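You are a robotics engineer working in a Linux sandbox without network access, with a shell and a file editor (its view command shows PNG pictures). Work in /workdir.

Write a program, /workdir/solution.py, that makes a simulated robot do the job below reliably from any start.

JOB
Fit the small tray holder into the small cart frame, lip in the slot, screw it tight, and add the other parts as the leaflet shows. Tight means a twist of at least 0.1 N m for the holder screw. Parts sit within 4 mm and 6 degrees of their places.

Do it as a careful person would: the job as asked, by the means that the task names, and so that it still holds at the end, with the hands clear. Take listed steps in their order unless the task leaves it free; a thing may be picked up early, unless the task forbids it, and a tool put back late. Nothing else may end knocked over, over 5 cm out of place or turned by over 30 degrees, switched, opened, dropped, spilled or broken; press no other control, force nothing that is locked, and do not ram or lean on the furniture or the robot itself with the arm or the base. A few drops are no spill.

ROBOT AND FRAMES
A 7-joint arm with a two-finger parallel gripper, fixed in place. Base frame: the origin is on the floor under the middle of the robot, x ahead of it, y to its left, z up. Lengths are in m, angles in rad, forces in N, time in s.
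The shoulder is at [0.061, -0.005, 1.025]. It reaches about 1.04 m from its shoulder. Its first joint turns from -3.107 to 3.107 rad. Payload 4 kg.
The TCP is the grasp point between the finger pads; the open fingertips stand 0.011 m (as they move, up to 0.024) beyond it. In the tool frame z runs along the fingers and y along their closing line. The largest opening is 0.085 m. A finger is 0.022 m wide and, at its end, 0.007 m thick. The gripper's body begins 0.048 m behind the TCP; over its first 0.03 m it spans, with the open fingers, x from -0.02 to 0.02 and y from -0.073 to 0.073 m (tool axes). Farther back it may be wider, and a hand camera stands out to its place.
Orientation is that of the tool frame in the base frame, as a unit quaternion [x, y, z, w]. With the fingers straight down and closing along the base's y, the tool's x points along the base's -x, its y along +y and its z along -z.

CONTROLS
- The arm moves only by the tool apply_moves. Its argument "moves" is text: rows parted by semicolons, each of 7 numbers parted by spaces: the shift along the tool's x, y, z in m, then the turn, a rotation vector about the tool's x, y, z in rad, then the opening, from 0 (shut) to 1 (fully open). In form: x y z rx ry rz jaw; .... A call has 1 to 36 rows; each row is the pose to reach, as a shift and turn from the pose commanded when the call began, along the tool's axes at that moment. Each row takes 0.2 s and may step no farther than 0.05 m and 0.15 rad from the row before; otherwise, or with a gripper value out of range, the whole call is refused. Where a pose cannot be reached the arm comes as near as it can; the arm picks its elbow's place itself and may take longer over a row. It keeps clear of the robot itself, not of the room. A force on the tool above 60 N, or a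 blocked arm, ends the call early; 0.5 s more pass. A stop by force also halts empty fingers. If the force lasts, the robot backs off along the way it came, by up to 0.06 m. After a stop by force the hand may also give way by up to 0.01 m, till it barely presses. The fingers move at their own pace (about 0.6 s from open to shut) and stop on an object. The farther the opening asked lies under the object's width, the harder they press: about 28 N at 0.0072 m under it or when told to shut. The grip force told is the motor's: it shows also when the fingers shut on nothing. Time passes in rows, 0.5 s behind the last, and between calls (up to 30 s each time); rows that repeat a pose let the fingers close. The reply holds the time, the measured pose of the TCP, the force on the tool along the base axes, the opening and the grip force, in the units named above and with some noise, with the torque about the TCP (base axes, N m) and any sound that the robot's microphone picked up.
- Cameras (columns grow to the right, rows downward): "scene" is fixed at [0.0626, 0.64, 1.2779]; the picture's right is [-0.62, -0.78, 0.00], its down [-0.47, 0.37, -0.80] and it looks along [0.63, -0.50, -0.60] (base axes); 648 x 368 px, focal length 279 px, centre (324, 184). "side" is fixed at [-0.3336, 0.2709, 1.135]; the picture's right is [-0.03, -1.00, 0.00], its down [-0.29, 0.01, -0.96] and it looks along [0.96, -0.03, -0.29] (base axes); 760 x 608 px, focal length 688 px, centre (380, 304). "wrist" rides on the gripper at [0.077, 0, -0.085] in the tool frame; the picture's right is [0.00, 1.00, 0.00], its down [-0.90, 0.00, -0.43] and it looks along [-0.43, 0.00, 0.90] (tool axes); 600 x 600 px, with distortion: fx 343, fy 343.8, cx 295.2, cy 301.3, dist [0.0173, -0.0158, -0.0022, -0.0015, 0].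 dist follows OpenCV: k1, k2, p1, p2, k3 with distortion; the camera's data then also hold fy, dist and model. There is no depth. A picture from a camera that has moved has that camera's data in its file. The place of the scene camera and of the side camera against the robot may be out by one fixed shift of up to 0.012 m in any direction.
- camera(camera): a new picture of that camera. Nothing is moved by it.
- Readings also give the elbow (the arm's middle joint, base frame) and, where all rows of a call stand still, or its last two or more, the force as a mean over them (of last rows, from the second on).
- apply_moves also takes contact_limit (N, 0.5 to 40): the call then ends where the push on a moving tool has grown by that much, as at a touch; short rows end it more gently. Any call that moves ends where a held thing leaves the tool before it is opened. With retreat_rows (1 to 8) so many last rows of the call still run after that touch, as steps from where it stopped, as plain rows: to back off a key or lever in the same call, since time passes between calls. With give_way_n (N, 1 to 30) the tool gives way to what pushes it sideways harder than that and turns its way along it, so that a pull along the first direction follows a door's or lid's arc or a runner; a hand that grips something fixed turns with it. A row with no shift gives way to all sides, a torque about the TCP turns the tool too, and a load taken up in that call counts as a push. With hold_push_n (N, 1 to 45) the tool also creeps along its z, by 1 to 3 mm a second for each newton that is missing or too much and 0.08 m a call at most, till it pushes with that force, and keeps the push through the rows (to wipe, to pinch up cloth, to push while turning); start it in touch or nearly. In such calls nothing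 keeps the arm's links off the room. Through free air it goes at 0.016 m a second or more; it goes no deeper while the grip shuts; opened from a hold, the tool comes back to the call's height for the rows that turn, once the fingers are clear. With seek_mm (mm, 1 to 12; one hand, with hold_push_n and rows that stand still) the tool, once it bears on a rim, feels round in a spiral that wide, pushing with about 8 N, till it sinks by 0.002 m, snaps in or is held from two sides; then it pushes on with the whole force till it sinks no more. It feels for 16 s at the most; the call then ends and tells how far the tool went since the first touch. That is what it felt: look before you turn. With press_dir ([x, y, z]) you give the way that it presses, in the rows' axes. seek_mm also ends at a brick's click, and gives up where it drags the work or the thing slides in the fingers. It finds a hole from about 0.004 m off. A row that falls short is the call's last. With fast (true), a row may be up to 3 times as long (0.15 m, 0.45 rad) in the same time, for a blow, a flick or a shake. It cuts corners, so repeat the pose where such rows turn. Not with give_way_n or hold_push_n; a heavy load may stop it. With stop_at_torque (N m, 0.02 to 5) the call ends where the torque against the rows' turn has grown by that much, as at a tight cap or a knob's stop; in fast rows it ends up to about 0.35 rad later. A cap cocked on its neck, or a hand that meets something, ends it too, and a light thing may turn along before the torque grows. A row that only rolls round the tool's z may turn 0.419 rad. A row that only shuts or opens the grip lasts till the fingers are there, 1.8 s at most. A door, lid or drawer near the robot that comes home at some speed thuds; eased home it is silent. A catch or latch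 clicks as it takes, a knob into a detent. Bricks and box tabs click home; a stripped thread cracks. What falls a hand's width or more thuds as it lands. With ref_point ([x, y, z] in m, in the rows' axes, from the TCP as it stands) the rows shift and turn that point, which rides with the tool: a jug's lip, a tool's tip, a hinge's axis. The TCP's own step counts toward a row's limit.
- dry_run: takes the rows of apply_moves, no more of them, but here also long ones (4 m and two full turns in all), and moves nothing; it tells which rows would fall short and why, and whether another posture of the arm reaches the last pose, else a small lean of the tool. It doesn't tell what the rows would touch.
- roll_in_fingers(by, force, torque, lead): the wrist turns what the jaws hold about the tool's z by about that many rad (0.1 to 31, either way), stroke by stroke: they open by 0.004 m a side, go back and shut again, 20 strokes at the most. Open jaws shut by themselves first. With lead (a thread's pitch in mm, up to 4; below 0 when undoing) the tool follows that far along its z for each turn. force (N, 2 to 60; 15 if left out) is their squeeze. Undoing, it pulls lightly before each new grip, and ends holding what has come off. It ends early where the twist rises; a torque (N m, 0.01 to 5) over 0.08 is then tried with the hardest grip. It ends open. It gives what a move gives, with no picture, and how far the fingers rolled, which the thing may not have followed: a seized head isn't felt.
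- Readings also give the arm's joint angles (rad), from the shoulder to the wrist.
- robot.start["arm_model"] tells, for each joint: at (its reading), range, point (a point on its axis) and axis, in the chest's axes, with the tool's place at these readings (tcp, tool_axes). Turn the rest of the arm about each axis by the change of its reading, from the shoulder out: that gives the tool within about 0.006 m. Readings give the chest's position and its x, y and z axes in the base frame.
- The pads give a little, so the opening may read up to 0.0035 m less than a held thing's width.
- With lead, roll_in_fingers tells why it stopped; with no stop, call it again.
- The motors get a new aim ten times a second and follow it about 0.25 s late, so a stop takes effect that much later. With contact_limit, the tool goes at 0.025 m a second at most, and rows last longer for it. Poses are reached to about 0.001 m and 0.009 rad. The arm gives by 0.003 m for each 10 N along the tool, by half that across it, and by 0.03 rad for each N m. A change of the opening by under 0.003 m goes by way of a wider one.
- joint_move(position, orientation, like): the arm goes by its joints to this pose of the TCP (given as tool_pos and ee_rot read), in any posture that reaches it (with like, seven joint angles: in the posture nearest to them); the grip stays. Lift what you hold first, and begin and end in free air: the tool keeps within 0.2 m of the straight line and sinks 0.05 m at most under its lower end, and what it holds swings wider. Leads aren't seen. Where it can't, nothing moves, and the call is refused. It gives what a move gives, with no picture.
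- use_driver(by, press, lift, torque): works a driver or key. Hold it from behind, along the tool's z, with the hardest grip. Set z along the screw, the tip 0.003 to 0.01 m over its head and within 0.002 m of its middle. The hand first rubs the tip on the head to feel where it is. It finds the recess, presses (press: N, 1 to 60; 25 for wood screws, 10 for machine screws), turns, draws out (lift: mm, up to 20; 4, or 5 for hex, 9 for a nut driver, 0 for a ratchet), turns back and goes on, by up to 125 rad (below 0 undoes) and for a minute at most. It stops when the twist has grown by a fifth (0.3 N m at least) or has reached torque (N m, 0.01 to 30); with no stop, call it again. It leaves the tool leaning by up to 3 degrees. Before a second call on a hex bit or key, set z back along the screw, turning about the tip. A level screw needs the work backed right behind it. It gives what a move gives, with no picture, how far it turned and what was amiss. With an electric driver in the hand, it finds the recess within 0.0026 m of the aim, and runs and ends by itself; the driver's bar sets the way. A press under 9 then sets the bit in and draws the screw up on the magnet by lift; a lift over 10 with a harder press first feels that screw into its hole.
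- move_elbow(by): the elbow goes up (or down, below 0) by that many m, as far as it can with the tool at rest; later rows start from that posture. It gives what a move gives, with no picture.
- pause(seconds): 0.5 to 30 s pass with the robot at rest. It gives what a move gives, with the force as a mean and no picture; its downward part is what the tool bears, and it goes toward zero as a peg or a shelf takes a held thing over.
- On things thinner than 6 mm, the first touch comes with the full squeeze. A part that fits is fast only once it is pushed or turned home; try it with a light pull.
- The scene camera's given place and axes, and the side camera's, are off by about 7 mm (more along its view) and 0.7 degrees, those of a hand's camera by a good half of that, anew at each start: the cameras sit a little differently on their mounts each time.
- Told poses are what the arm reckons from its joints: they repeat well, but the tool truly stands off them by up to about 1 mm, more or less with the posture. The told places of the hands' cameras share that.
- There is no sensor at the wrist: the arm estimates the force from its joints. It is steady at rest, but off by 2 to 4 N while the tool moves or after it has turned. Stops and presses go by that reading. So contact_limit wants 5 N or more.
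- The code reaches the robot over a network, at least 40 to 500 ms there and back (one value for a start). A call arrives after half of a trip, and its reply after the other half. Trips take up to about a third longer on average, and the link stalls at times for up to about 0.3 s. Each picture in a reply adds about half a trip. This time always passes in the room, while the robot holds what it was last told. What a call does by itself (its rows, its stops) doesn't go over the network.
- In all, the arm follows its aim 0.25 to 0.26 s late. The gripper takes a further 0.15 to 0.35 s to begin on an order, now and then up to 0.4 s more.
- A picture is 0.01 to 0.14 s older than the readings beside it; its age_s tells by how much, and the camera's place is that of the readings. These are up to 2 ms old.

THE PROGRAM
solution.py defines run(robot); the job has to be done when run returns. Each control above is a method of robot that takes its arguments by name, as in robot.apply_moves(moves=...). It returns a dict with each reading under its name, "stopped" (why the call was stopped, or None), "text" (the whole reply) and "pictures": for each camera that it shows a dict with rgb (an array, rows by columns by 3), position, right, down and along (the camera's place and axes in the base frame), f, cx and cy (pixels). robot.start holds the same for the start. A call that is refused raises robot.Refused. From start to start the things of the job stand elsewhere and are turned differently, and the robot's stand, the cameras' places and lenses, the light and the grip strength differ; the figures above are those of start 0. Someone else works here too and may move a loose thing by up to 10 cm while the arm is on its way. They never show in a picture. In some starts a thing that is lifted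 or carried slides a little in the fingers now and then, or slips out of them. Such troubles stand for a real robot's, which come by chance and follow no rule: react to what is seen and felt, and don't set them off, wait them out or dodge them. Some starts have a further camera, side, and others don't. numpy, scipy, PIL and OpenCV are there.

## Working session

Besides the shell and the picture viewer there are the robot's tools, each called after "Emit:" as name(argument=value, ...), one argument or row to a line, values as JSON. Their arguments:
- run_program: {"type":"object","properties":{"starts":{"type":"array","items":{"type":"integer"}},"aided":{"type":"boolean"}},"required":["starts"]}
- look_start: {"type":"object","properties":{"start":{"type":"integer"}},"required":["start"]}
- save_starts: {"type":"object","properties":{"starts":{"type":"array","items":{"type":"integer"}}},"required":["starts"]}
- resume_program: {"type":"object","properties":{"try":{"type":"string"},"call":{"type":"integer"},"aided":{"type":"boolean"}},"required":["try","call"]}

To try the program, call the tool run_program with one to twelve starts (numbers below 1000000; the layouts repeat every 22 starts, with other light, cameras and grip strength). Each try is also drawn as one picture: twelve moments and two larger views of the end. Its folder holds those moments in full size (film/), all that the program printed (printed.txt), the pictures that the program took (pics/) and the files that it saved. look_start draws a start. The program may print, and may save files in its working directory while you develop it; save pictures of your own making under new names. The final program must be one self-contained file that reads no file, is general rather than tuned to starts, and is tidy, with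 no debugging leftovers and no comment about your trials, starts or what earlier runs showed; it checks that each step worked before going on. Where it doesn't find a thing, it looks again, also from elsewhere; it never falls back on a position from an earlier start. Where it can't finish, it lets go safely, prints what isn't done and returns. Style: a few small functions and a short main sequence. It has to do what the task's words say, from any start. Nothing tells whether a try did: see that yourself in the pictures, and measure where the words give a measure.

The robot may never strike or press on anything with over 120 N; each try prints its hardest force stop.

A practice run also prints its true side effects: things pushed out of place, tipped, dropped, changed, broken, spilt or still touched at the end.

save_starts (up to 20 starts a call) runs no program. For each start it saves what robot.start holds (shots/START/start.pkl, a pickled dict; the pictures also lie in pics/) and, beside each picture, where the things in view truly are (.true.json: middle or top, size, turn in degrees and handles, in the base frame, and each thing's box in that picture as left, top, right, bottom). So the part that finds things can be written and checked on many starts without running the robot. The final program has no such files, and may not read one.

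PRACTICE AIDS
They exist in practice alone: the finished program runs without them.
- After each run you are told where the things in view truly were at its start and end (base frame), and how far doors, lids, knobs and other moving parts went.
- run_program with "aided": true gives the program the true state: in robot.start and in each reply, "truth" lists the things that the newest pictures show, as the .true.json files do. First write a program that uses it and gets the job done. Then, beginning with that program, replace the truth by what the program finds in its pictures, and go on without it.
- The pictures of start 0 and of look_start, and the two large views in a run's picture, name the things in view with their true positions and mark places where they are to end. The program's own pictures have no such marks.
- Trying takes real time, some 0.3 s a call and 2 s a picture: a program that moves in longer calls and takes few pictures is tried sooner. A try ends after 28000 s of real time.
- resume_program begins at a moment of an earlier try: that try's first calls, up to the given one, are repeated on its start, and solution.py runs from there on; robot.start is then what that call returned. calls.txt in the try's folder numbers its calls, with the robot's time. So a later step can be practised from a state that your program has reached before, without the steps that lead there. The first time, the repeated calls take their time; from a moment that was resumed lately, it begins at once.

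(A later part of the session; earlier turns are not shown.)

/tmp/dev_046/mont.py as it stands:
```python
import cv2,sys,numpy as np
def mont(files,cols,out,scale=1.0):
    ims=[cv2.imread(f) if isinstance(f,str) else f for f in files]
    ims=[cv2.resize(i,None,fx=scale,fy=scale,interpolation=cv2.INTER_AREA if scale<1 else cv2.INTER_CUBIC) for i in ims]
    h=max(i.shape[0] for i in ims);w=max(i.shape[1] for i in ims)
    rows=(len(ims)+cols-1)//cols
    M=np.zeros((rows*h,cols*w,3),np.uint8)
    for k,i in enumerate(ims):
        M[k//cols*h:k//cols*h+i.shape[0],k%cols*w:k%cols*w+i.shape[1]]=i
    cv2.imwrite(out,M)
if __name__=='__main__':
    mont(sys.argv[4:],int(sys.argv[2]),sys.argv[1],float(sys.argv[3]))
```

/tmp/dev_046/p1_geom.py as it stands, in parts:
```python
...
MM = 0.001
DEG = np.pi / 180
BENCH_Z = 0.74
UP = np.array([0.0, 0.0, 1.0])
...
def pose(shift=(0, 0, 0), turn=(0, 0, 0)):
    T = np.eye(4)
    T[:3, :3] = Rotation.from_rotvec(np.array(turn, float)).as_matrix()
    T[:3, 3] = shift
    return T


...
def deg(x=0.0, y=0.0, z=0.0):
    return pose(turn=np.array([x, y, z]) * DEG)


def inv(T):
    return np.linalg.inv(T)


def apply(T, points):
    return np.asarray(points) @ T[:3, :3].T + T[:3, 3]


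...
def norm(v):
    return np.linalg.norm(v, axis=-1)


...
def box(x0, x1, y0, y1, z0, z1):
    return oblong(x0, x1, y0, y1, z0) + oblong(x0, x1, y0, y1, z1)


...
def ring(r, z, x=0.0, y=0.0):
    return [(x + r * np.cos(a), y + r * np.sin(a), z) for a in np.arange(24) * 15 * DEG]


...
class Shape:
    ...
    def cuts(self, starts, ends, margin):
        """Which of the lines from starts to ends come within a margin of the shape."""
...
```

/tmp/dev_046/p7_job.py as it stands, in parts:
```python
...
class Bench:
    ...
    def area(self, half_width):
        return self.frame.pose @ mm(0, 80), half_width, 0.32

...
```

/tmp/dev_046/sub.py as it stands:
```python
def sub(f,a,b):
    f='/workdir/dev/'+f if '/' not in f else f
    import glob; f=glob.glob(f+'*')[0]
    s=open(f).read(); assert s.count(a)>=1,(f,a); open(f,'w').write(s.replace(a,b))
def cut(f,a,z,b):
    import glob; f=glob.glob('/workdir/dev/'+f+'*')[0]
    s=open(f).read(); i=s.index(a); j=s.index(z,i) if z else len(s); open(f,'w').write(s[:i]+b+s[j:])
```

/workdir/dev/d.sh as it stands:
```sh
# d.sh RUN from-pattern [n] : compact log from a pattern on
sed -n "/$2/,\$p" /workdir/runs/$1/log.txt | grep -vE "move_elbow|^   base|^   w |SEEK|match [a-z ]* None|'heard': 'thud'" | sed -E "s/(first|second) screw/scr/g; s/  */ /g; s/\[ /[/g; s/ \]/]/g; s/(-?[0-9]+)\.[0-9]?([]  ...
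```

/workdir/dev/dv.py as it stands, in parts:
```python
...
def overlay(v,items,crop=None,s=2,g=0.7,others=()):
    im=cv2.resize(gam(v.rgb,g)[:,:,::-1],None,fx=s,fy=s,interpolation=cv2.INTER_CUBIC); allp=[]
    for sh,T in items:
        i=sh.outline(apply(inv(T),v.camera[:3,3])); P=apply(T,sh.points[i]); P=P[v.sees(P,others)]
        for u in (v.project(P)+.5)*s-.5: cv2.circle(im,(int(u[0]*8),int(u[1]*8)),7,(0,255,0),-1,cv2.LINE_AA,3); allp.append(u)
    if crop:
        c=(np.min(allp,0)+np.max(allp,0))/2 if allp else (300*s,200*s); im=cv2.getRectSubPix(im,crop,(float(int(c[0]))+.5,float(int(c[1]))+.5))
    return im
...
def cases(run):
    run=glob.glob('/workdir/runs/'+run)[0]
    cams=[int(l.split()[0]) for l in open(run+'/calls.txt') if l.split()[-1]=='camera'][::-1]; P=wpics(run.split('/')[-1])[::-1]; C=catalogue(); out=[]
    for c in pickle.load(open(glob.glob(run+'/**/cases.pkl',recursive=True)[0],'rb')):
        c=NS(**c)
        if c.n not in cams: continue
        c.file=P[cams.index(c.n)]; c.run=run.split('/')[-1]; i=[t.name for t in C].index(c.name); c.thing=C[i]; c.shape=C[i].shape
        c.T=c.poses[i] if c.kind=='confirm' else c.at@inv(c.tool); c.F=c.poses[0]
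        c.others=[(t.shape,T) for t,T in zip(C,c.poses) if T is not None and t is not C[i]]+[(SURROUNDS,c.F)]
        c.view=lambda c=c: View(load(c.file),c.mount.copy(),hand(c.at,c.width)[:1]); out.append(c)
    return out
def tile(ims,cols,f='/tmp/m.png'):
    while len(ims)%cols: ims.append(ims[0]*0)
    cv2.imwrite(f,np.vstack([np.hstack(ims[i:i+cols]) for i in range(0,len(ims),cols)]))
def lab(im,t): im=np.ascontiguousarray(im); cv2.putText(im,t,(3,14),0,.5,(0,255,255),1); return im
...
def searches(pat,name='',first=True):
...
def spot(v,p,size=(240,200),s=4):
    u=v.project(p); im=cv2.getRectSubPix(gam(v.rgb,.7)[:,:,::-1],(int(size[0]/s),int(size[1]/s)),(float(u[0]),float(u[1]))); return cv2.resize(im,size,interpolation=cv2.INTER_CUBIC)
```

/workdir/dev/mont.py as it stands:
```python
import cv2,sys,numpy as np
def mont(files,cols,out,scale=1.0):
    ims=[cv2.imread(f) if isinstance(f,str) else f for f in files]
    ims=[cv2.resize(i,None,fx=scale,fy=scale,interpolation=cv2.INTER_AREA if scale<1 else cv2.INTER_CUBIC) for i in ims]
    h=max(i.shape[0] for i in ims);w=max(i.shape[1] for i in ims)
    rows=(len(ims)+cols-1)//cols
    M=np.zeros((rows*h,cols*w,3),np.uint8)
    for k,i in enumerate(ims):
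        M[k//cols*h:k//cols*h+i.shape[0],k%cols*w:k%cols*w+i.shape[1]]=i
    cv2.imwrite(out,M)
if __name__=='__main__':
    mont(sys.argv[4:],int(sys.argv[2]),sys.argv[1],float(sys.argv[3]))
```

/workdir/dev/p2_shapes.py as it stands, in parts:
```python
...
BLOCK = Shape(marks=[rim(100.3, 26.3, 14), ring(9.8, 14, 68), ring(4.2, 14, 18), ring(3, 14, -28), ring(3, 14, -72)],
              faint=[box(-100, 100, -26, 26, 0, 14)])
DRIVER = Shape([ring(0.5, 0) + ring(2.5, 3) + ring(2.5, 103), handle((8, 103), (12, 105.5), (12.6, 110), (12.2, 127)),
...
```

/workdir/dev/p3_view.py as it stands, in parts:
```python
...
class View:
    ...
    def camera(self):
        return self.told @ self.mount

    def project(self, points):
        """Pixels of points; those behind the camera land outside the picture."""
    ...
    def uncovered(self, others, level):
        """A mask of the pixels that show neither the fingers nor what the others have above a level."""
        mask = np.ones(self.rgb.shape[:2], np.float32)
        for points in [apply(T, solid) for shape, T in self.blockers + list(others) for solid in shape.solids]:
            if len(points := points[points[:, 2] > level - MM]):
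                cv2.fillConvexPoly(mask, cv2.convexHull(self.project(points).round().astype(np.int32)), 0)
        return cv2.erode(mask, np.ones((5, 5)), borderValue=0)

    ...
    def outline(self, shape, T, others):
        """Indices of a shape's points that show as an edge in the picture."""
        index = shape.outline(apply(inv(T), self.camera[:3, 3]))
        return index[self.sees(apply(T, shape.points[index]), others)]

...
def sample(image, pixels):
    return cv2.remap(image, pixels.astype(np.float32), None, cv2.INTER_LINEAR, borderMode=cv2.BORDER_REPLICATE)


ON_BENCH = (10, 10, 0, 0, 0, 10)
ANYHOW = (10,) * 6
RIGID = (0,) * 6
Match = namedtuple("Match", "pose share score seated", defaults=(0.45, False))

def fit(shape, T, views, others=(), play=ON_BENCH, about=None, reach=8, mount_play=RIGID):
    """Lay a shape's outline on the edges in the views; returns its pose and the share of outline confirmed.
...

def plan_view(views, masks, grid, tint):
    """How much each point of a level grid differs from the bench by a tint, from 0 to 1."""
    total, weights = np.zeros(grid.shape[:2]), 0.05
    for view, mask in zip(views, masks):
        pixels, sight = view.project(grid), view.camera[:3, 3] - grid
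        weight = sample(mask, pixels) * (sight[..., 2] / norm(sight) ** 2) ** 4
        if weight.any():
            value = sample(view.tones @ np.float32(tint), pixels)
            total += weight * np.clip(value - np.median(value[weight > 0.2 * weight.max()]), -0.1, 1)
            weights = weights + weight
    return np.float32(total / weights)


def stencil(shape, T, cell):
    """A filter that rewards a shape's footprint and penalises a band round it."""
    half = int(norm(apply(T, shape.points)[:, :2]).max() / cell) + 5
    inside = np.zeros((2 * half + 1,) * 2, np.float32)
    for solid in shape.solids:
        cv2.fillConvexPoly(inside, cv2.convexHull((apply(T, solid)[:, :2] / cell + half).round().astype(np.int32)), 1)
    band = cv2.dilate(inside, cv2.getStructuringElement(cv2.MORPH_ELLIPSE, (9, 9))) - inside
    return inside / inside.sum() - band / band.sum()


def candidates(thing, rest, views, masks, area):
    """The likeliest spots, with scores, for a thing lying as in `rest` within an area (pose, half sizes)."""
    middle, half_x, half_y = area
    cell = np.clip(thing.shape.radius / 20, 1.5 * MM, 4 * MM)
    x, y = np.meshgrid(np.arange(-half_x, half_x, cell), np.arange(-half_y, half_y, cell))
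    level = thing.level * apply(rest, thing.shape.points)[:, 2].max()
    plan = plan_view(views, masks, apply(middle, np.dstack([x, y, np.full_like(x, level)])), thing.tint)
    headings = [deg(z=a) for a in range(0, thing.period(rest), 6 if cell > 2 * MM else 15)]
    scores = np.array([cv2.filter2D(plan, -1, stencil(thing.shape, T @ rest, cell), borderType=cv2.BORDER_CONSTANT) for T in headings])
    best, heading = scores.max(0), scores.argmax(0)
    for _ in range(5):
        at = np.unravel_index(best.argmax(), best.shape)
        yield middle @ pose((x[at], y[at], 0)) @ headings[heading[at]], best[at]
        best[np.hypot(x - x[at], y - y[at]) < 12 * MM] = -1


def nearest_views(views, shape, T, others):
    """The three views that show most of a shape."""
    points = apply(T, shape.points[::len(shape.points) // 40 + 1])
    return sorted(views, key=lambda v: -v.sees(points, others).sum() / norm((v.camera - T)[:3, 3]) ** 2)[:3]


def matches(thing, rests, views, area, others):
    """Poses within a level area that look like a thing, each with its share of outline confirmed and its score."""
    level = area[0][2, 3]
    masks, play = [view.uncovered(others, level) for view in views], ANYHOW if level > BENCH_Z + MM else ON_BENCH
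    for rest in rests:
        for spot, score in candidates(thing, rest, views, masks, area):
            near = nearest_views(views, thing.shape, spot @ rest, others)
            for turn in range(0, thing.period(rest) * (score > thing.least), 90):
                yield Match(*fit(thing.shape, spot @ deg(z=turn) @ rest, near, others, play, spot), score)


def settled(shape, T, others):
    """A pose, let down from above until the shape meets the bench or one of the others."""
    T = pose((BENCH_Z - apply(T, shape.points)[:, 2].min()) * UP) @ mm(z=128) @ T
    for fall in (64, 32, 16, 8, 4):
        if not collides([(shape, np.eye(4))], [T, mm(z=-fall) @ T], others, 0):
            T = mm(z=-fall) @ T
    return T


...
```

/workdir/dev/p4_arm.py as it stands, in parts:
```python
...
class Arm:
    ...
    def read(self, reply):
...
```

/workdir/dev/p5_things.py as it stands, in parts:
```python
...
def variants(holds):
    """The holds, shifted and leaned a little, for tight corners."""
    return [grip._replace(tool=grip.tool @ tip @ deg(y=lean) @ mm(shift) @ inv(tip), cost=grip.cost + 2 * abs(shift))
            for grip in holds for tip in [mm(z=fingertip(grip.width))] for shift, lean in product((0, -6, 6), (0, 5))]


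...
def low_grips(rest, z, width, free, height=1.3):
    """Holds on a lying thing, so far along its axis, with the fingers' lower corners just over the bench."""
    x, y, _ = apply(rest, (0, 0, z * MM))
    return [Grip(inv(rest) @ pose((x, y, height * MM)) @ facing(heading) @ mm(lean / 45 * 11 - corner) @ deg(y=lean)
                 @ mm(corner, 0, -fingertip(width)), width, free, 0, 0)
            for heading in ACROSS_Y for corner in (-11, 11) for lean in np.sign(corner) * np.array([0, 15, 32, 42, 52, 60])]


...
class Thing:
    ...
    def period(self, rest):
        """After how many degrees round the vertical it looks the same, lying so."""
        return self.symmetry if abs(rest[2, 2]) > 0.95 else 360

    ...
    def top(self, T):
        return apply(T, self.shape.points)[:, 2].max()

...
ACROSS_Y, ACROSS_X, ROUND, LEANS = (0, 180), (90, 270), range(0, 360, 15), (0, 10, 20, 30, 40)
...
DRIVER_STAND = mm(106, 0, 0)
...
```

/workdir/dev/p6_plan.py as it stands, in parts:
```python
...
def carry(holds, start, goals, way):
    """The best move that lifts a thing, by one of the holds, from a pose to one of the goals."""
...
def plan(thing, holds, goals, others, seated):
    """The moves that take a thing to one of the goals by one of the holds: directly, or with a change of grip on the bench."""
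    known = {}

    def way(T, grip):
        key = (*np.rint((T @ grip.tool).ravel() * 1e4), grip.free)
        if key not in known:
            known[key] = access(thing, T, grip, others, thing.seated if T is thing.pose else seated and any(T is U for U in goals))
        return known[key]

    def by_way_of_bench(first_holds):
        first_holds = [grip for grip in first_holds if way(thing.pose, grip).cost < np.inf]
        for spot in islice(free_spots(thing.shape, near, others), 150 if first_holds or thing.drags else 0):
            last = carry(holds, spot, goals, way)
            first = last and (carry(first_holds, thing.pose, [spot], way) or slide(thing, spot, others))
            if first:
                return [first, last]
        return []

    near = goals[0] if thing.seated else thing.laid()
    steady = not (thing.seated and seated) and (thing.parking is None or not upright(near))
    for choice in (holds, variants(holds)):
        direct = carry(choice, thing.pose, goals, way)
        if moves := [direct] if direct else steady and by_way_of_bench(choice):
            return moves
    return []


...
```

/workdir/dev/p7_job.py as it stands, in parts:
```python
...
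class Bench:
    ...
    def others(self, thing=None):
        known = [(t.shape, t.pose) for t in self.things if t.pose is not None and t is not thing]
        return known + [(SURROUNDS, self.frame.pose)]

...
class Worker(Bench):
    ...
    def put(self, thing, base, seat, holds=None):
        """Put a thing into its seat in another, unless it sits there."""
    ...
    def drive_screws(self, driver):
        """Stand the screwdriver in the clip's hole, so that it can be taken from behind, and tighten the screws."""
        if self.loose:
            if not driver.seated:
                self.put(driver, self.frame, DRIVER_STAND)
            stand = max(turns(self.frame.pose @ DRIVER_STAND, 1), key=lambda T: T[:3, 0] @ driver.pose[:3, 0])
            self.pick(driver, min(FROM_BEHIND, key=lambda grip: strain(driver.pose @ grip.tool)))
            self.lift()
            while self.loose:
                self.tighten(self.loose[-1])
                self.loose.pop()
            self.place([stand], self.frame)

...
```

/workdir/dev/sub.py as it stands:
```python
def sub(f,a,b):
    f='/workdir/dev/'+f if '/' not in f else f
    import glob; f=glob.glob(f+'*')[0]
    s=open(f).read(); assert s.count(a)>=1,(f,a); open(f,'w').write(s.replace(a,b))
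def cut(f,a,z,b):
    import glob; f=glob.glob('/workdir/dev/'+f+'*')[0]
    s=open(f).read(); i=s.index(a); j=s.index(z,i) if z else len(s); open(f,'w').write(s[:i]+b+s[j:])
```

```bash
cd /workdir; cat > /tmp/a.py <<'E'
exec(open('/workdir/dev/dv.py').read())
ims=[]
for c in searches('047_*'):
    if ' screw' in c.name: continue
    if c.p is None: print(c.tag,c.name,'unseen',c.match and '%.2f/%.2f'%c.match[1:3]); continue
    ok=c.match and norm(apply(c.match[0],c.shape.middle)-c.p)<.005
    print(c.tag,c.name[-6:],(apply(inv(c.F),c.p)*1000).round().astype(int),c.tr['tilt'],'OK %.2f/%.2f'%c.match[1:3] if ok else 'miss',round(norm((c.p-c.point)[:2])*1000))
    if not ok or c.tag[:5]=='47_19' and 'driver' in c.name or c.tag[:5]=='47_17' and c.name[:2] in 'fo st': ims+=[lab(spot(v,c.p,(200,200),.7 if c.shape.radius>.07 else 1.5),c.tag) for v in c.views()]
tile(ims[:36],6)
E
python /tmp/a.py
```

```text
47_17@77 se cup [199 171  15] 0 OK 0.98/0.71 1
47_17@102 se cup [238 133  15] 0 OK 0.98/0.75 1
47_17@216 driver [-257   -4    8] 173 OK 0.95/0.46 214
47_17@340 insert [285 -16  29] 21 miss 94
47_17@402 p tray [ 1 -1 90] 0 OK 0.76/0.45 1
47_17@433 rainer [ 0 -4 86] 3 miss 3
47_17@449 rainer [ 0 -6 86] 1 miss 2
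47_17@531 e clip [107  -1  95] 0 OK 0.79/0.51 1
47_18@66 rainer [-206   99   21] 0 OK 0.96/0.50 2
47_19@50 rainer [ -2 -67  14] 0 OK 0.88/0.51 84
47_19@71 rainer [-207  101   21] 0 OK 0.83/0.50 1
47_19@110 holder [ 7 -4 83] 4 OK 0.85/0.45 7
47_19@235 driver [-439   56   15] 22 OK 0.91/0.44 6
47_19@275 driver [107   1 102] 85 OK 0.63/0.45 1
47_2@61 rainer [-100   89   99] 16 OK 0.86/0.55 69
47_2@127 se cup [-374  208   15] 0 OK 0.95/0.75 7
47_2@152 se cup [-375  211   15] 0 OK 0.94/0.75 1
47_2@174 holder [ 9 -3 83] 4 OK 0.86/0.45 8
47_2@267 driver [-545  -10   15] 22 OK 0.95/0.42 145
47_2@310 driver [90 -5 91] 59 miss 19
47_20@66 rainer [-207   99   21] 0 OK 0.95/0.51 2
```

View /tmp/m.png

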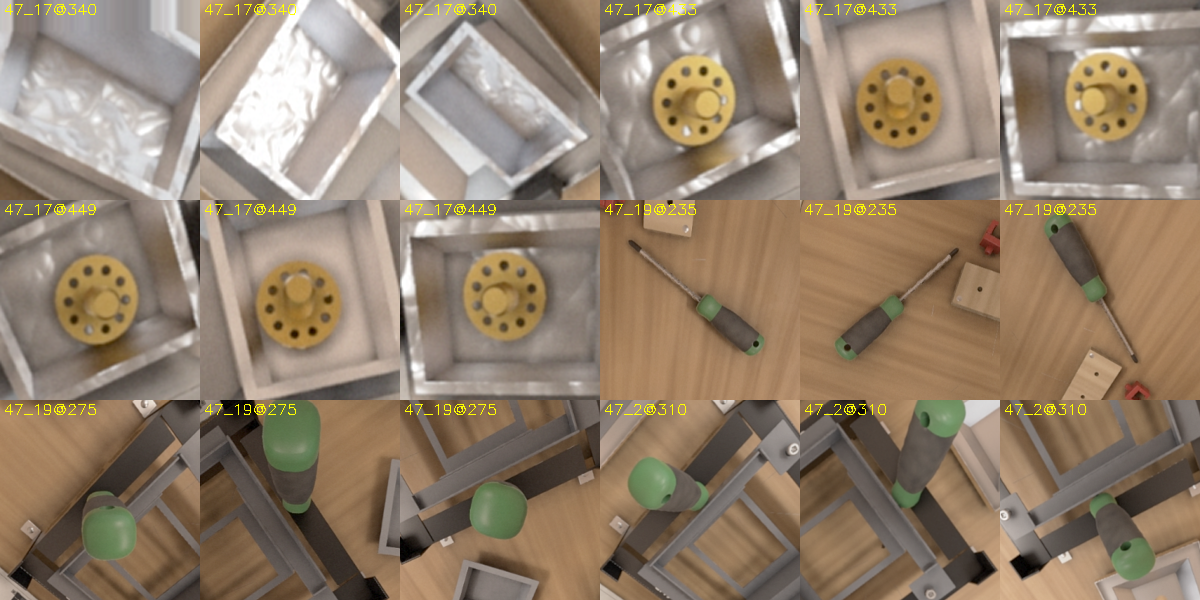

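```bash
cd /workdir; sh dev/d.sh 047_start2 "@267 pick" 22; echo; sh dev/d.sh 047_start19 "@235 pick" 22;  echo; sh dev/d.sh 047_start19 "DROP second" 3; grep -m2 "FAULT a pose" runs/047_start16/log.txt | cut -c1-400;
```

```text
 @267 pick screwdriver [-458 43 4] y-149 t86 [84 -0 -42] w 33
 @270 confirm screwdriver 0.76 [-457 43 4] y-149 t86 TRUE d[-0 -1 4] t22
 @281 hold screwdriver w33 [0.90, 0.21, 0.17, 0.32] [7 0 1 0 -3 -4] TRUE d[-6 -2 -0] t87
 @281 over [106 0 0] y30 t0 [-19 -0 42]
 @283 hold screwdriver w33 [0.97, 0.95, 0.13, 0.18] [0 -1 0 -0 -0 -2] TRUE d[-5 -2 0] t85
 @285 apply_moves [95 -8 245] [1.3, 1.4, 0] 0.0333 {stopped: force
 @286 apply_moves [95 -7 245] [-1.1, 0.1, -1] 0.0333 {stopped: force
 @288 hold screwdriver w33 [0.96, 0.96, 0.21, 0.23] [1 -1 0 -0 -0 -0] TRUE d[-8 -3 0] t83
 @290 apply_moves [95 -7 245] [-0.9, -0.4, 0] 0.0333 {stopped: force
 @291 apply_moves [95 -8 245] [1.1, 0.5, 0] 0.0333 {stopped: force
 @293 hold screwdriver w33 [0.90, 0.91, 0.25, 0.20] [2 -1 0 -0 -0 0] TRUE d[-10 -4 -0] t82
 @295 apply_moves [94 -8 239] [0.5, 1.4, -1] 0.0333 {stopped: force
 release at [104 -0 0] y30 t0.3
 @300 confirm screwdriver 0.58 [117 8 0] y17 t6 TRUE d[-17 -6 -11] t59
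 @301 pick screwdriver [117 8 0] y17 t6 [-36 2 6] w 33
 @304 confirm screwdriver 0.22 [117 8 0] y17 t6 TRUE d[-17 -6 -11] t59
 @304 FAULT the screwdriver is not where it was 
 @403 FAULT the screwdriver is not to be seen 
== put the screwdriver back @403 t=899 cpu=119
ion.py", line 868, in plan
 direct = carry(choice, thing.pose, goals, way)
 File "solution.py", line 809, in carry

 @235 pick screwdriver [-389 143 4] y-120 t86 [-52 0 32] w 33
 @239 confirm screwdriver 0.76 [-388 143 4] y-120 t86 TRUE d[0 1 4] t22
 @248 hold screwdriver w33 [0.81, 0.73, 0.67, 0.42] [-1 1 -0 0 -0 -0] TRUE d[3 -1 0] t87
 @248 over [106 0 0] y150 t0 [-83 0 -54]
 @250 hold screwdriver w33 [0.73, 0.63, 0.69, 0.57] [-0 -0 0 -0 -0 -0] TRUE d[3 -1 0] t87
 release at [106 0 0] y150 t0.1
 @256 confirm screwdriver 0.92 [112 -4 0] y146 t4 TRUE d[0 0 -0] t85
 @257 pick screwdriver [112 -4 0] y146 t4 [90 0 -4] w 33
 @265 FAULT a pose is out of reach ([-1.21, 1.01, -0.94, 0.72, 0.01, 2.04, -1.18], clock: 724.8\ntool_pos: [0.4434, -0.2935, 1.068
 match screwdriver [103 -0 -1] y147 t1 0.53/0.45 1 alt [2 -241 4] y-176 t86 0.39/0.34 TRUE d[3 -1 1] t85
 match screwdriver [107 -0 -0] y139 t2 0.63/0.45 0 alt [117 44 5] y150 t12 0.36/0.45 TRUE d[1 -1 0] t85
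 @275 FAULT the hand cannot get at the screwdriver 
 match screwdriver [104 -0 -1] y146 t1 0.53/0.45 1 alt [0 -241 4] y-176 t86 0.28/0.36 TRUE d[3 -1 1] t85
 match screwdriver [108 -1 -1] y135 t2 0.63/0.45 0 alt [127 93 -4] y180 t10 0.40/0.45 TRUE d[1 -1 1] t85
 @282 FAULT the hand cannot get at the screwdriver 
 match screwdriver [104 -1 -1] y147 t1 0.55/0.45 1 alt [11 -241 4] y-176 t86 0.31/0.37 TRUE d[3 -1 1] t85
 match screwdriver [106 0 -1] y142 t1 0.66/0.45 0 alt [121 0 54] y149 t7 0.33/0.45 TRUE d[2 -2 1] t85
 @289 FAULT the hand cannot get at the screwdriver 
 match screwdriver [102 -0 -1] y147 t1 0.53/0.45 1 alt [-1 -241 4] y-176 t86 0.32/0.35 TRUE d[4 -1 1] t85
 match screwdriver [108 -1 -1] y137 t2 0.62/0.45 0 alt [114 64 8] y147 t18 0.37/0.45 TRUE d[1 -0 1] t85
 @296 FAULT the hand cannot get at the screwdriver 
== put the screwdriver back @296 t=881 cpu=402

 @166 DROP scr [58 -98 95] y-30 t0.1
 @166 FAULT the held thing left the tool 
 @167 FAULT the scr left the fingers 
  @193 FAULT a pose is out of reach ([-0.34, 0.81, -0.15, 0.67, -0.04, 2.05, 0.12], 'clock: 470.6\ntool_pos: [0.5449, -0.1081, 1.0633]\nee_rot: [0.977, -0.04, -0.176, -0.109]\nft_force: [1.6, -0.4, 0.1]\nwrist_torque: [-0.06, 0.11, 0.12]\ngrip_width: 0.0187\ngripper_force: 0.1\njoint angles: [-0.344, 0.808, -0.152, 0.674, -0.045, 2.054, 0.122]\nelbow: [0.344, -0.1071, 1.3161]\nout of reach, ')
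```

```bash
cd /workdir; grep -E "^(25[6-9]|26[0-6]) " runs/047_start19/calls.txt | tr '\n' ';'; grep -E "@(25[7-9]|26[0-5]) " runs/047_start19/log.txt | cut -c1-520; python - <<'E'
exec(open('/workdir/dev/dv.py').read())
ims=[]
for run,ns in (('047_start2',(281,283,293)),('047_start19',(250,))):
    for c in cases(run):
        if c.n in ns and c.kind=='hold': ims.append(lab(overlay(c.view(),[(c.shape,c.T)],s=1,others=c.others),str(c.n)))
tile(ims,2)
E
```

```text
256 712.8 s camera;257 714.8 s apply_moves;258 716.8 s apply_moves;259 718.9 s apply_moves;260 719.9 s apply_moves;261 720.7 s apply_moves;262 722.0 s move_elbow;263 723.1 s apply_moves;264 724.0 s apply_moves;265 724.8 s apply_moves;266 725.8 s apply_moves;  @257 pick screwdriver [112.2  -4.3   0.3] y146 t4.4 roll/lean [90.  0. -4.] w 33
    @262 move_elbow [  38.5 -133.7  330.4] [-1.4, -1.6, -1.0] 0.0524 {'out of reach, approached as far as the arm can': 'row 1'}
  @265 FAULT a pose is out of reach ([-1.21, 1.01, -0.94, 0.72, 0.01, 2.04, -1.18], 'clock: 724.8\ntool_pos: [0.4434, -0.2935, 1.0684]\nee_rot: [-0.638, 0.662, 0.268, 0.287]\nft_force: [-0.1, -0.6, -0.6]\nwrist_torque: [0.16, 0.02, 0.06]\ngrip_width: 0.0524\ngripper_force: 0.0\njoint angles: [-1.206, 1.007, -0.937, 0.716, 0.014, 2.044, -1.175]\nelbow: [0.1789, -0.332, 1.2539]\nout of reach, ')
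END calls 296 cpu 402 ['@42 the strainer is not where it was', '@61 the held thing left the tool', '@62 the strainer left the fingers', '@100 the held thing left the tool', '@101 the tray holder left the fingers', '@166 the held thing left the tool', '@167 the second screw left the fingers', '@176 the hand cannot get at the second screw', '@183 the hand cannot get at the second screw', '@191 the hand cannot get at the second screw', '@198 the hand cannot get at the second screw', '@206 the hand cannot get at the seTraceback (most recent call last):
    m, n = a.shape[-2:]
    ^^^^
ValueError: not enough values to unpack (expected 2, got 0)

During handling of the above exception, another exception occurred:

Traceback (most recent call last):
  File "<stdin>", line 4, in <module>
  File "<string>", line 44, in cases
  File "/workdir/dev/p1_geom.py", line 39, in inv
    return np.linalg.inv(T)
           ~~~~~~~~~~~~~^^^
numpy.linalg.LinAlgError: 0-dimensional array given. Array must be at least two-dimensional
```

View /tmp/m.png

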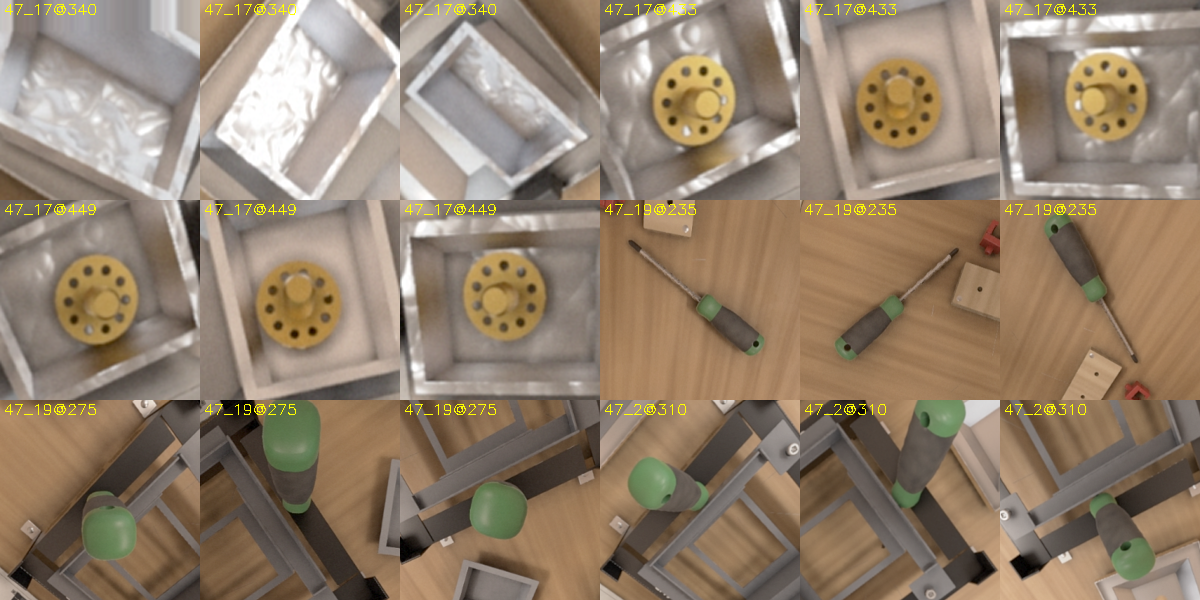

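```bash
cd /workdir; sed -i "s/        if c.n not in cams: continue/        if c.n not in cams or c.kind=='search': continue/" dev/dv.py; python - <<'E'
exec(open('/workdir/dev/dv.py').read())
ims=[]
for run,ns in (('047_start2',(281,293)),('047_start19',(250,))):
    for c in cases(run):
        if c.n in ns and c.kind=='hold': ims.append(lab(overlay(c.view(),[(c.shape,c.T)],s=1,others=c.others)[:,100:500],str(c.n)))
tile(ims,3)
E
grep -h -A1 "over \[10[56].* 0\. *\]" runs/04[2467]*/log.txt | grep -E "over|hold" | sed 's/  */ /g' | cut -c1-150 | paste - - | sed -E 's/.*roll.lean (\[[^]]*\]).*w3[0-9.]* /\1 /' | head -32
```

```text
[ 82. -0. -54.] ['0.87', '0.73', '0.74', '0.56'] [-0.6 -0.6 -0.1 -0.1 0.2 0.7] TRUE d[-2.5 2.4 -0.1] t87
[83. -0. 1.] ['0.81', '0.77', '0.54', '0.31'] [ 0.4 -0.4 -0.1 -0.2 -0.2 0.1] TRUE d[-3.1 3.3 -0.2] t87
[-83. 1. -54.] ['0.73', '0.67', '0.69', '0.60'] [-0.4 -0.3 0.3 -0.1 0. 0.3] TRUE d[ 3.5 -0.7 -0.1] t87
[-89. -0. 2.] ['0.84', '0.87', '0.34', '0.30'] [-1.5 -0.7 -0.4 -0.1 0.6 1.7] TRUE d[ 3.7 -1.1 -0.5] t87
[-82. 0. -55.] ['0.71', '0.68', '0.66', '0.47'] [-0.5 -0. 0.1 0. 0.2 0.2] TRUE d[ 3.3 -1. 0.8] t87
[-85. -0. 2.] ['0.75', '0.76', '0.29', '0.31'] [-0.4 0.1 0.1 0. 0. -0.3] TRUE d[ 3.4 -2. -0.2] t86
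[-51. 0. -35.] ['0.86', '0.70', '0.46', '0.55'] [-1.3 0.2 -0.2 -0.1 0.5 0.5] TRUE d[ 2.9 2.7 -0.6] t87
[-53. -0. 1.] ['0.86', '0.85', '0.36', '0.31'] [-0.1 0.1 -0.5 0.1 -0. 0.4] TRUE d[3.6 3.2 0.2] t87
[-83. -0. -54.] ['0.79', '0.70', '0.64', '0.54'] [ 0.3 -0. 0.1 0. -0.1 0.1] TRUE d[ 2.6 -0.5 0.5] t86
[-87. -0. 1.] ['0.81', '0.78', '0.36', '0.31'] [ 0.9 -0. 1.2 0. -0.5 1.4] TRUE d[ 3.2 -2.3 -1. ] t86
[ 82. -0. -55.] ['0.87', '0.76', '0.77', '0.61'] [-0. 0.4 -0.3 0. 0. 0.3] TRUE d[ 4.9 -1.5 0.7] t86
[83. 0. 1.] ['0.86', '0.85', '0.44', '0.39'] [ 0.3 0.3 0.2 0.1 -0. 1.1] TRUE d[ 4.1 -2.1 -0.4] t86
[-83. 0. -54.] ['0.73', '0.63', '0.69', '0.57'] [-0.3 -0.3 0.2 -0.1 -0. -0.2] TRUE d[ 3.1 -1. 0.4] t87
[-19. -0. 42.] ['0.97', '0.95', '0.13', '0.18'] [ 0. -1.3 0.3 -0.4 -0. -2.5] TRUE d[-5.7 -2.6 0.2] t85
```

View /tmp/m.png

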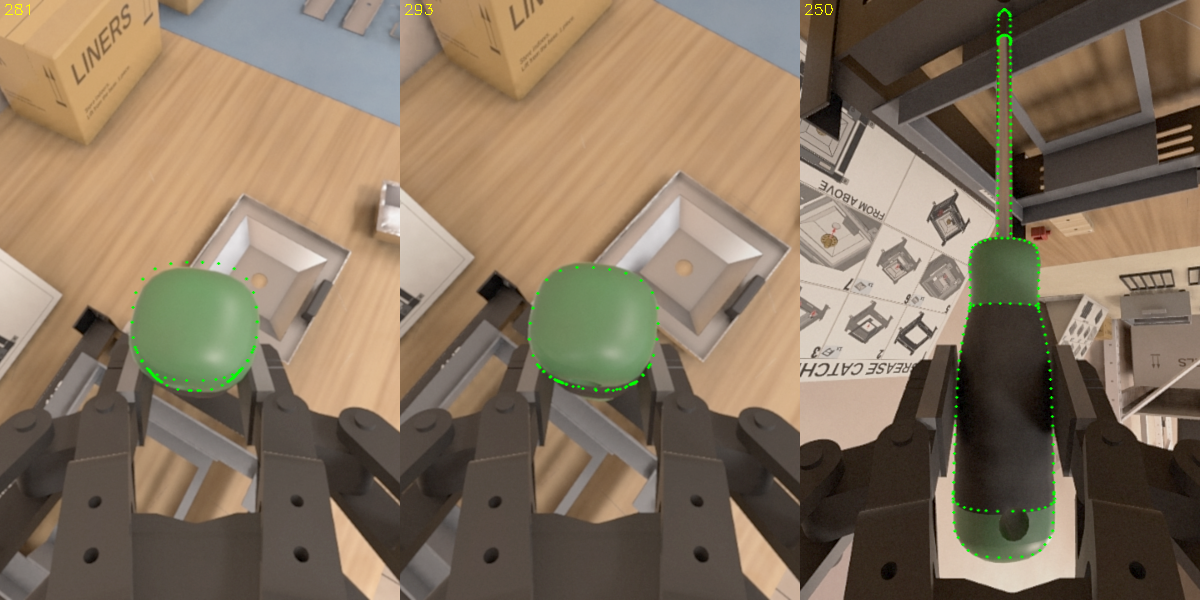

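```bash
cd /workdir; cat > /tmp/e.py <<'E'
exec(open('/workdir/dev/sub.py').read())
cut('p3_','def plan_view','def stencil','''def plan_view(views, masks, grid, ground, tint):
    """How much each point of a level grid differs from the ground there by a tint, from 0 to 1."""
    total, weights = np.zeros(grid.shape[:2]), 0.05
    for view, mask in zip(views, masks):
        pixels, sight = view.project(grid), view.camera[:3, 3] - grid
        weight = ground * sample(mask, pixels) * (sight[..., 2] / norm(sight) ** 2) ** 4
        if weight.any():
            value = sample(view.tones @ np.float32(tint), pixels)
            total += weight * np.clip(value - np.median(value[weight > 0.2 * weight.max()]), -0.1, 1)
            weights = weights + weight
    return np.float32(total / weights)


''')
cut('p3_','def candidates','    headings =','''def candidates(thing, rest, views, area, others):
    """The likeliest spots, with scores, for a thing lying as in `rest` within an area (pose, half sizes)."""
    middle, half_x, half_y = area
    cell, raised = np.clip(thing.shape.radius / 20, 1.5 * MM, 4 * MM), middle[2, 3] > BENCH_Z + MM
    x, y = np.meshgrid(np.arange(-half_x, half_x, cell), np.arange(-half_y, half_y, cell))
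    grid, ground = apply(middle, np.dstack([x, y, 0 * x])), np.full(x.shape, not raised)
    for shape, T in others * int(raised):
        points = apply(inv(T), grid.reshape(-1, 3))
        ground |= shape.cuts(points, points - MM * UP, 1.2 * MM).reshape(x.shape)
    masks = [view.uncovered(others, middle[2, 3] + 3 * MM if raised else 0) for view in views]
    plan = plan_view(views, masks, grid + thing.level * thing.top(rest) * UP, ground, thing.tint)
''')
sub('p3_','> level - MM]','> level]')
cut('p3_','def matches','def settled','''def matches(thing, rests, views, area, others):
    """Poses within a level area that look like a thing, each with its share of outline confirmed and its score."""
    play = ON_BENCH if area[0][2, 3] < BENCH_Z + MM else thing.play
    for rest in rests:
        for spot, score in candidates(thing, rest, views, area, others):
            near = nearest_views(views, thing.shape, spot @ rest, others)
            for turn in range(0, thing.period(rest) * (score > thing.least), 90):
                yield Match(*fit(thing.shape, spot @ deg(z=turn) @ rest, near, others, play, spot), score)


''')
sub('p3_','else thing.play','else ANYHOW')
sub('p3_','"pose share score seated", defaults=(0.45, False)','"pose share score", defaults=[0.4]')
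sub('p2_','faint=[box(-100, 100, -26, 26, 0, 14)]','faint=[box(-100, 100, -26, 26, 0, 14), *(ring(4, 14, x, y) + ring(4, 17.1, x, y) for x, y in ((93, 19), (-93, -19)))]')
sub('p5_','width, free, 0, 0)\n            for heading in ACROSS_Y','width, free, 0, 0 if heading else 25)\n            for heading in ACROSS_Y')
sub('p5_',"""just over the bench.\"\"\"""","""just over the bench.

    Those that hide its tip from the camera have a cost.
    \"\"\"""")
sub('p7_','self.put(driver, self.frame, DRIVER_STAND)','self.put(driver, self.frame, DRIVER_STAND, [grip for grip in driver.grips if not grip.cost])')
sub('p6_','''    for choice in (holds, variants(holds)):
        direct = carry(choice, thing.pose, goals, way)
        if moves := [direct] if direct else steady and by_way_of_bench(choice):''','''    for choice in (list, variants):
        direct = carry(choice(holds), thing.pose, goals, way)
        if moves := [direct] if direct else steady and by_way_of_bench(choice(thing.grips)):''')
E
python /tmp/e.py; cat > /tmp/a.py <<'E'
exec(open('/workdir/dev/dv.py').read())
def fp(c,T): U=inv(c.F)@T; return '%s t%d'%((apply(U,c.shape.middle)*1000).round().astype(int),np.arccos(U[2,2].clip(-1,1))/DEG)
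for c in searches('047_*',' screw'):
    if c.p is None: continue
    V=c.views(); t=c.thing; t.least=.05; R=[]; t0=time.time()
    for lev in (0,14,22,48.5,67,85):
        R+=[(m,lev) for m in matches(t,[*t.rests,*t.falls],V,(pose((*c.point[:2],BENCH_Z+lev*MM)),.17,.17),c.others)]
    R=[r for r in R if apply(r[0].pose,t.shape.points)[:,2].min()>BENCH_Z-4*MM]; R.sort(key=lambda r:-r[0].share**2*r[0].score)
    d=lambda r:norm(apply(r[0].pose,t.shape.middle)-c.p)*1000
    print(c.tag,(apply(inv(c.F),c.p)*1000).round(),c.tr['tilt'],'%.0fs'%(time.time()-t0))
    for r in [r for r in R if d(r)<15][:3]+[r for r in R if d(r)>15][:2]: print('    d%.1f'%d(r),fp(c,r[0].pose),'%.2f/%.2f'%r[0][1:],'L',r[1],'n',sum(len(v.outline(t.shape,r[0].pose,c.others)) for v in V))
E
python /tmp/a.py
```

```text
47_13@63 [-328.  101.   18.] 80 7s
    d14.0 [-340  102   11] t12 0.66/0.19 L 14 n 164
    d14.5 [-338  100   28] t170 0.62/0.19 L 14 n 184
    d12.7 [-329  110   27] t103 0.53/0.20 L 14 n 241
    d208.7 [-439  -76   18] t91 1.00/0.18 L 22 n 20
    d199.5 [-430  -70   11] t109 0.98/0.18 L 22 n 68
47_16@62 [-340.   99.   17.] 75 4s
    d2.8 [-339  100   15] t84 0.69/0.19 L 14 n 177
    d9.5 [-336  108   17] t93 0.48/0.19 L 14 n 226
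    d13.8 [-335   92   28] t7 0.39/0.18 L 14 n 222
    d122.5 [-267  198   11] t83 0.67/0.19 L 14 n 55
    d125.5 [-264  198    3] t76 0.59/0.19 L 14 n 111
47_17@145 [-58. -99.  86.] 0 5s
    d10.0 [-51 -98  93] t84 0.48/0.09 L 85 n 255
    d10.6 [-51 -98  94] t92 0.35/0.09 L 85 n 241
    d133.1 [ 75 -93  82] t59 0.86/0.10 L 85 n 61
    d107.9 [ 50 -98  83] t87 0.70/0.10 L 85 n 24
47_17@174 [ 58. -99.  86.] 0 7s
    d123.8 [-49 -44  57] t169 0.45/0.44 L 48.5 n 104
    d135.2 [-76 -83  80] t79 0.90/0.10 L 85 n 34
47_18@105 [-169.   30.    4.] 81 7s
    d10.0 [-174   35   11] t0 0.61/0.23 L 0 n 200
    d1.5 [-170   31    4] t82 0.54/0.27 L 0 n 266
    d10.7 [-176   34   11] t180 0.54/0.23 L 0 n 200
    d197.3 [-203  224    8] t114 0.84/0.23 L 14 n 90
    d195.3 [-189  224    8] t113 0.86/0.21 L 14 n 94
47_19@176 [ 54. -97.  93.] 26 6s
    d8.6 [  56 -106   93] t99 0.53/0.09 L 85 n 240
    d9.7 [  58 -106   89] t74 0.44/0.09 L 85 n 254
    d9.9 [  57 -105   87] t82 0.30/0.09 L 85 n 180
    d121.0 [-49 -44  58] t168 0.44/0.42 L 48.5 n 111
    d216.9 [ -66 -255    4] t81 0.43/0.27 L 0 n 260
47_2@221 [-58. -99.  86.] 0 5s
    d8.5 [ -50 -102   84] t72 0.61/0.10 L 85 n 149
    d7.4 [ -56 -106   86] t95 0.60/0.10 L 85 n 145
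    d11.3 [ -55 -106   94] t85 0.60/0.10 L 85 n 252
    d136.4 [ 77 -79  87] t173 0.58/0.09 L 85 n 59
    d188.9 [-141 -247    4] t81 0.30/0.29 L 0 n 224
47_20@108 [-335.   99.   18.] 79 6s
    d9.5 [-328  100   11] t171 0.81/0.17 L 14 n 67
    d4.1 [-338   99   15] t91 0.72/0.22 L 14 n 199
    d12.4 [-328   92   11] t78 0.68/0.22 L 14 n 56
    d159.8 [-249  233    7] t72 0.93/0.20 L 14 n 36
    d152.4 [-266  234    7] t73 0.80/0.21 L 14 n 50
47_3@68 [-309.   60.    4.] 80 6s
    d1.0 [-310   61    4] t81 0.62/0.33 L 0 n 260
    d11.5 [-313   68   11] t180 0.59/0.33 L 0 n 176
    d0.2 [-309   60    4] t81 0.57/0.33 L 0 n 241
    d160.3 [-208  184   10] t107 0.87/0.19 L 14 n 89
    d150.2 [-445   -2   20] t176 0.64/0.34 L 22 n 42
```

```bash
cd /workdir; cat > /tmp/e.py <<'E'
exec(open('/workdir/dev/sub.py').read())
cut('p3_','def stencil','def nearest_views','''def stencil(shape, T, cell):
    """A filter that rewards a shape's footprint and penalises a band round it."""
    half = int(shape.radius / cell) + 7
    inside = np.zeros((2 * half + 1,) * 2, np.float32)
    for solid in shape.solids:
        cv2.fillConvexPoly(inside, cv2.convexHull((apply(T, solid)[:, :2] / cell + half).round().astype(np.int32)), 1)
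    band = cv2.dilate(inside, cv2.getStructuringElement(cv2.MORPH_ELLIPSE, (9, 9))) - inside
    return inside / inside.sum() - band / band.sum()


def flats(grid, others):
    """Which points of a level grid lie on a flat top of one of the others."""
    def within(points, margin):
        return np.any([shape.cuts(*[apply(inv(T), points.reshape(-1, 3))] * 2, margin) for shape, T in others], axis=0)

    tops = within(grid, 1.2 * MM) & ~within(grid + 3 * MM * UP, 0)
    return cv2.morphologyEx(np.uint8(tops).reshape(grid.shape[:2]), cv2.MORPH_OPEN, np.ones((7, 7)))


def candidates(thing, rest, views, area, others):
    """The likeliest spots for a thing lying as in `rest` within a level area (pose, half sizes).

    Each comes with how like its footprint the blot there is, and how strong.
    """
    middle, half_x, half_y = area
    cell, raised = np.clip(thing.shape.radius / 15, MM, 4 * MM), middle[2, 3] > BENCH_Z + MM
    x, y = np.meshgrid(np.arange(-half_x, half_x, cell), np.arange(-half_y, half_y, cell))
    grid = apply(middle, np.dstack([x, y, 0 * x]))
    masks = [view.uncovered(others, raised * (middle[2, 3] + 3 * MM)) for view in views]
    plan = plan_view(views, masks, grid + thing.level * thing.top(rest) * UP, flats(grid, others) if raised else 1, thing.tint)
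    headings = [deg(z=a) for a in range(0, thing.period(rest), 6)]
    stencils = [stencil(thing.shape, T @ rest, cell) for T in headings]
    scores = np.array([cv2.filter2D(plan, -1, s, borderType=cv2.BORDER_CONSTANT) for s in stencils])
    best, heading = scores.max(0), scores.argmax(0)
    for _ in range(5):
        at = np.unravel_index(best.argmax(), best.shape)
        footprint = cv2.GaussianBlur(np.float32(stencils[heading[at]] > 0), (0, 0), 1)
        blot = cv2.getRectSubPix(plan, footprint.shape, np.float32(at[::-1]))
        yield middle @ pose((x[at], y[at], 0)) @ headings[heading[at]], cv2.computeECC(footprint, blot), best[at]
        best[np.hypot(x - x[at], y - y[at]) < 12 * MM] = -1


''')
sub('p3_','cv2.computeECC(footprint, blot)','likeness')
sub('p3_','''        yield middle @ pose((x[at]''','''        likeness = cv2.matchTemplate(blot, footprint, cv2.TM_CCOEFF_NORMED).item()
        yield middle @ pose((x[at]''')
E
python /tmp/e.py; cat > /tmp/a.py <<'E'
exec(open('/workdir/dev/dv.py').read())
def fp(c,T): U=inv(c.F)@T; return '%s t%d'%((apply(U,c.shape.middle)*1000).round().astype(int),np.arccos(U[2,2].clip(-1,1))/DEG)
ims=[]
for c in searches('047_*',' screw'):
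    if c.p is None: continue
    V=c.views(); t=c.thing; R=[]; t0=time.time()
    for lev in (0,14,22,48.5,67,85):
      for r in [*t.rests,*t.falls]:
        R+=[(Match(T@r,a,b),lev) for T,a,b in candidates(t,r,V,(pose((*c.point[:2],BENCH_Z+lev*MM)),.17,.17),c.others)]
    R.sort(key=lambda r:-r[0].share**2*r[0].score)
    d=lambda r:norm(apply(r[0].pose,t.shape.middle)-c.p)*1000
    print(c.tag,(apply(inv(c.F),c.p)*1000).round(),c.tr['tilt'],'%.0fs'%(time.time()-t0))
    for r in [r for r in R if d(r)<15][:2]+[r for r in R if d(r)>15][:2]: print('    d%.1f'%d(r),fp(c,r[0].pose),'%.2f/%.2f'%r[0][1:],'L',r[1])
    if c.tr['tilt']>30: ims+=[overlay(v,[(c.shape,R[0][0].pose)],(200,160),4) for v in V]
tile(ims,6)
E
python /tmp/a.py
```

```text
47_13@63 [-328.  101.   18.] 80 4s
    d1.9 [-328   99   18] t81 0.86/0.20 L 14
    d9.2 [-333   98   25] t0 0.78/0.18 L 14
    d202.5 [-200  -56   11] t0 0.70/0.18 L 0
    d202.5 [-200  -56   11] t180 0.70/0.18 L 0
47_16@62 [-340.   99.   17.] 75 4s
    d2.7 [-338   98   18] t81 0.83/0.19 L 14
    d11.9 [-332   95   25] t0 0.77/0.16 L 14
    d159.4 [-334  -59    4] t81 0.43/0.11 L 0
    d191.1 [-396  -83    4] t81 0.40/0.11 L 0
47_17@145 [-58. -99.  86.] 0 4s
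    d173.7 [67 22 89] t81 0.75/0.10 L 85
    d176.2 [66 26 96] t0 0.54/0.10 L 85
47_17@174 [ 58. -99.  86.] 0 4s
    d7.3 [  57 -106   89] t81 0.35/0.07 L 85
    d126.2 [-52 -44  60] t0 0.63/0.27 L 48.5
    d126.2 [-52 -44  60] t180 0.63/0.27 L 48.5
47_18@105 [-169.   30.    4.] 81 4s
    d1.1 [-170   31    4] t81 0.91/0.27 L 0
    d10.9 [-176   35   11] t0 0.80/0.21 L 0
    d123.3 [-237  -73    4] t82 0.51/0.15 L 0
    d163.7 [-42 -73   4] t82 0.42/0.13 L 0
47_19@176 [ 54. -97.  93.] 26 4s
    d7.8 [  56 -104   89] t81 0.45/0.06 L 85
    d13.9 [ 59 -85  89] t81 0.29/0.06 L 85
    d124.8 [-53 -43  60] t0 0.62/0.37 L 48.5
    d124.8 [-53 -43  60] t180 0.62/0.37 L 48.5
47_2@221 [-58. -99.  86.] 0 4s
    d13.3 [ -49 -102   96] t0 0.35/0.07 L 85
    d13.3 [ -49 -102   96] t180 0.35/0.07 L 85
    d64.2 [-56 -40  60] t0 0.53/0.07 L 48.5
    d64.2 [-56 -40  60] t180 0.53/0.07 L 48.5
47_20@108 [-335.   99.   18.] 79 4s
    d1.7 [-336   98   18] t81 0.88/0.22 L 14
    d8.8 [-330   97   25] t0 0.66/0.16 L 14
    d142.3 [-433   -3   33] t0 0.67/0.20 L 22
    d142.3 [-433   -3   33] t180 0.67/0.20 L 22
47_3@68 [-309.   60.    4.] 80 4s
    d1.4 [-310   59    4] t81 0.83/0.33 L 0
    d9.9 [-313   66   11] t0 0.74/0.30 L 0
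    d143.3 [-437    3   33] t0 0.68/0.20 L 22
    d143.3 [-437    3   33] t180 0.68/0.20 L 22
```

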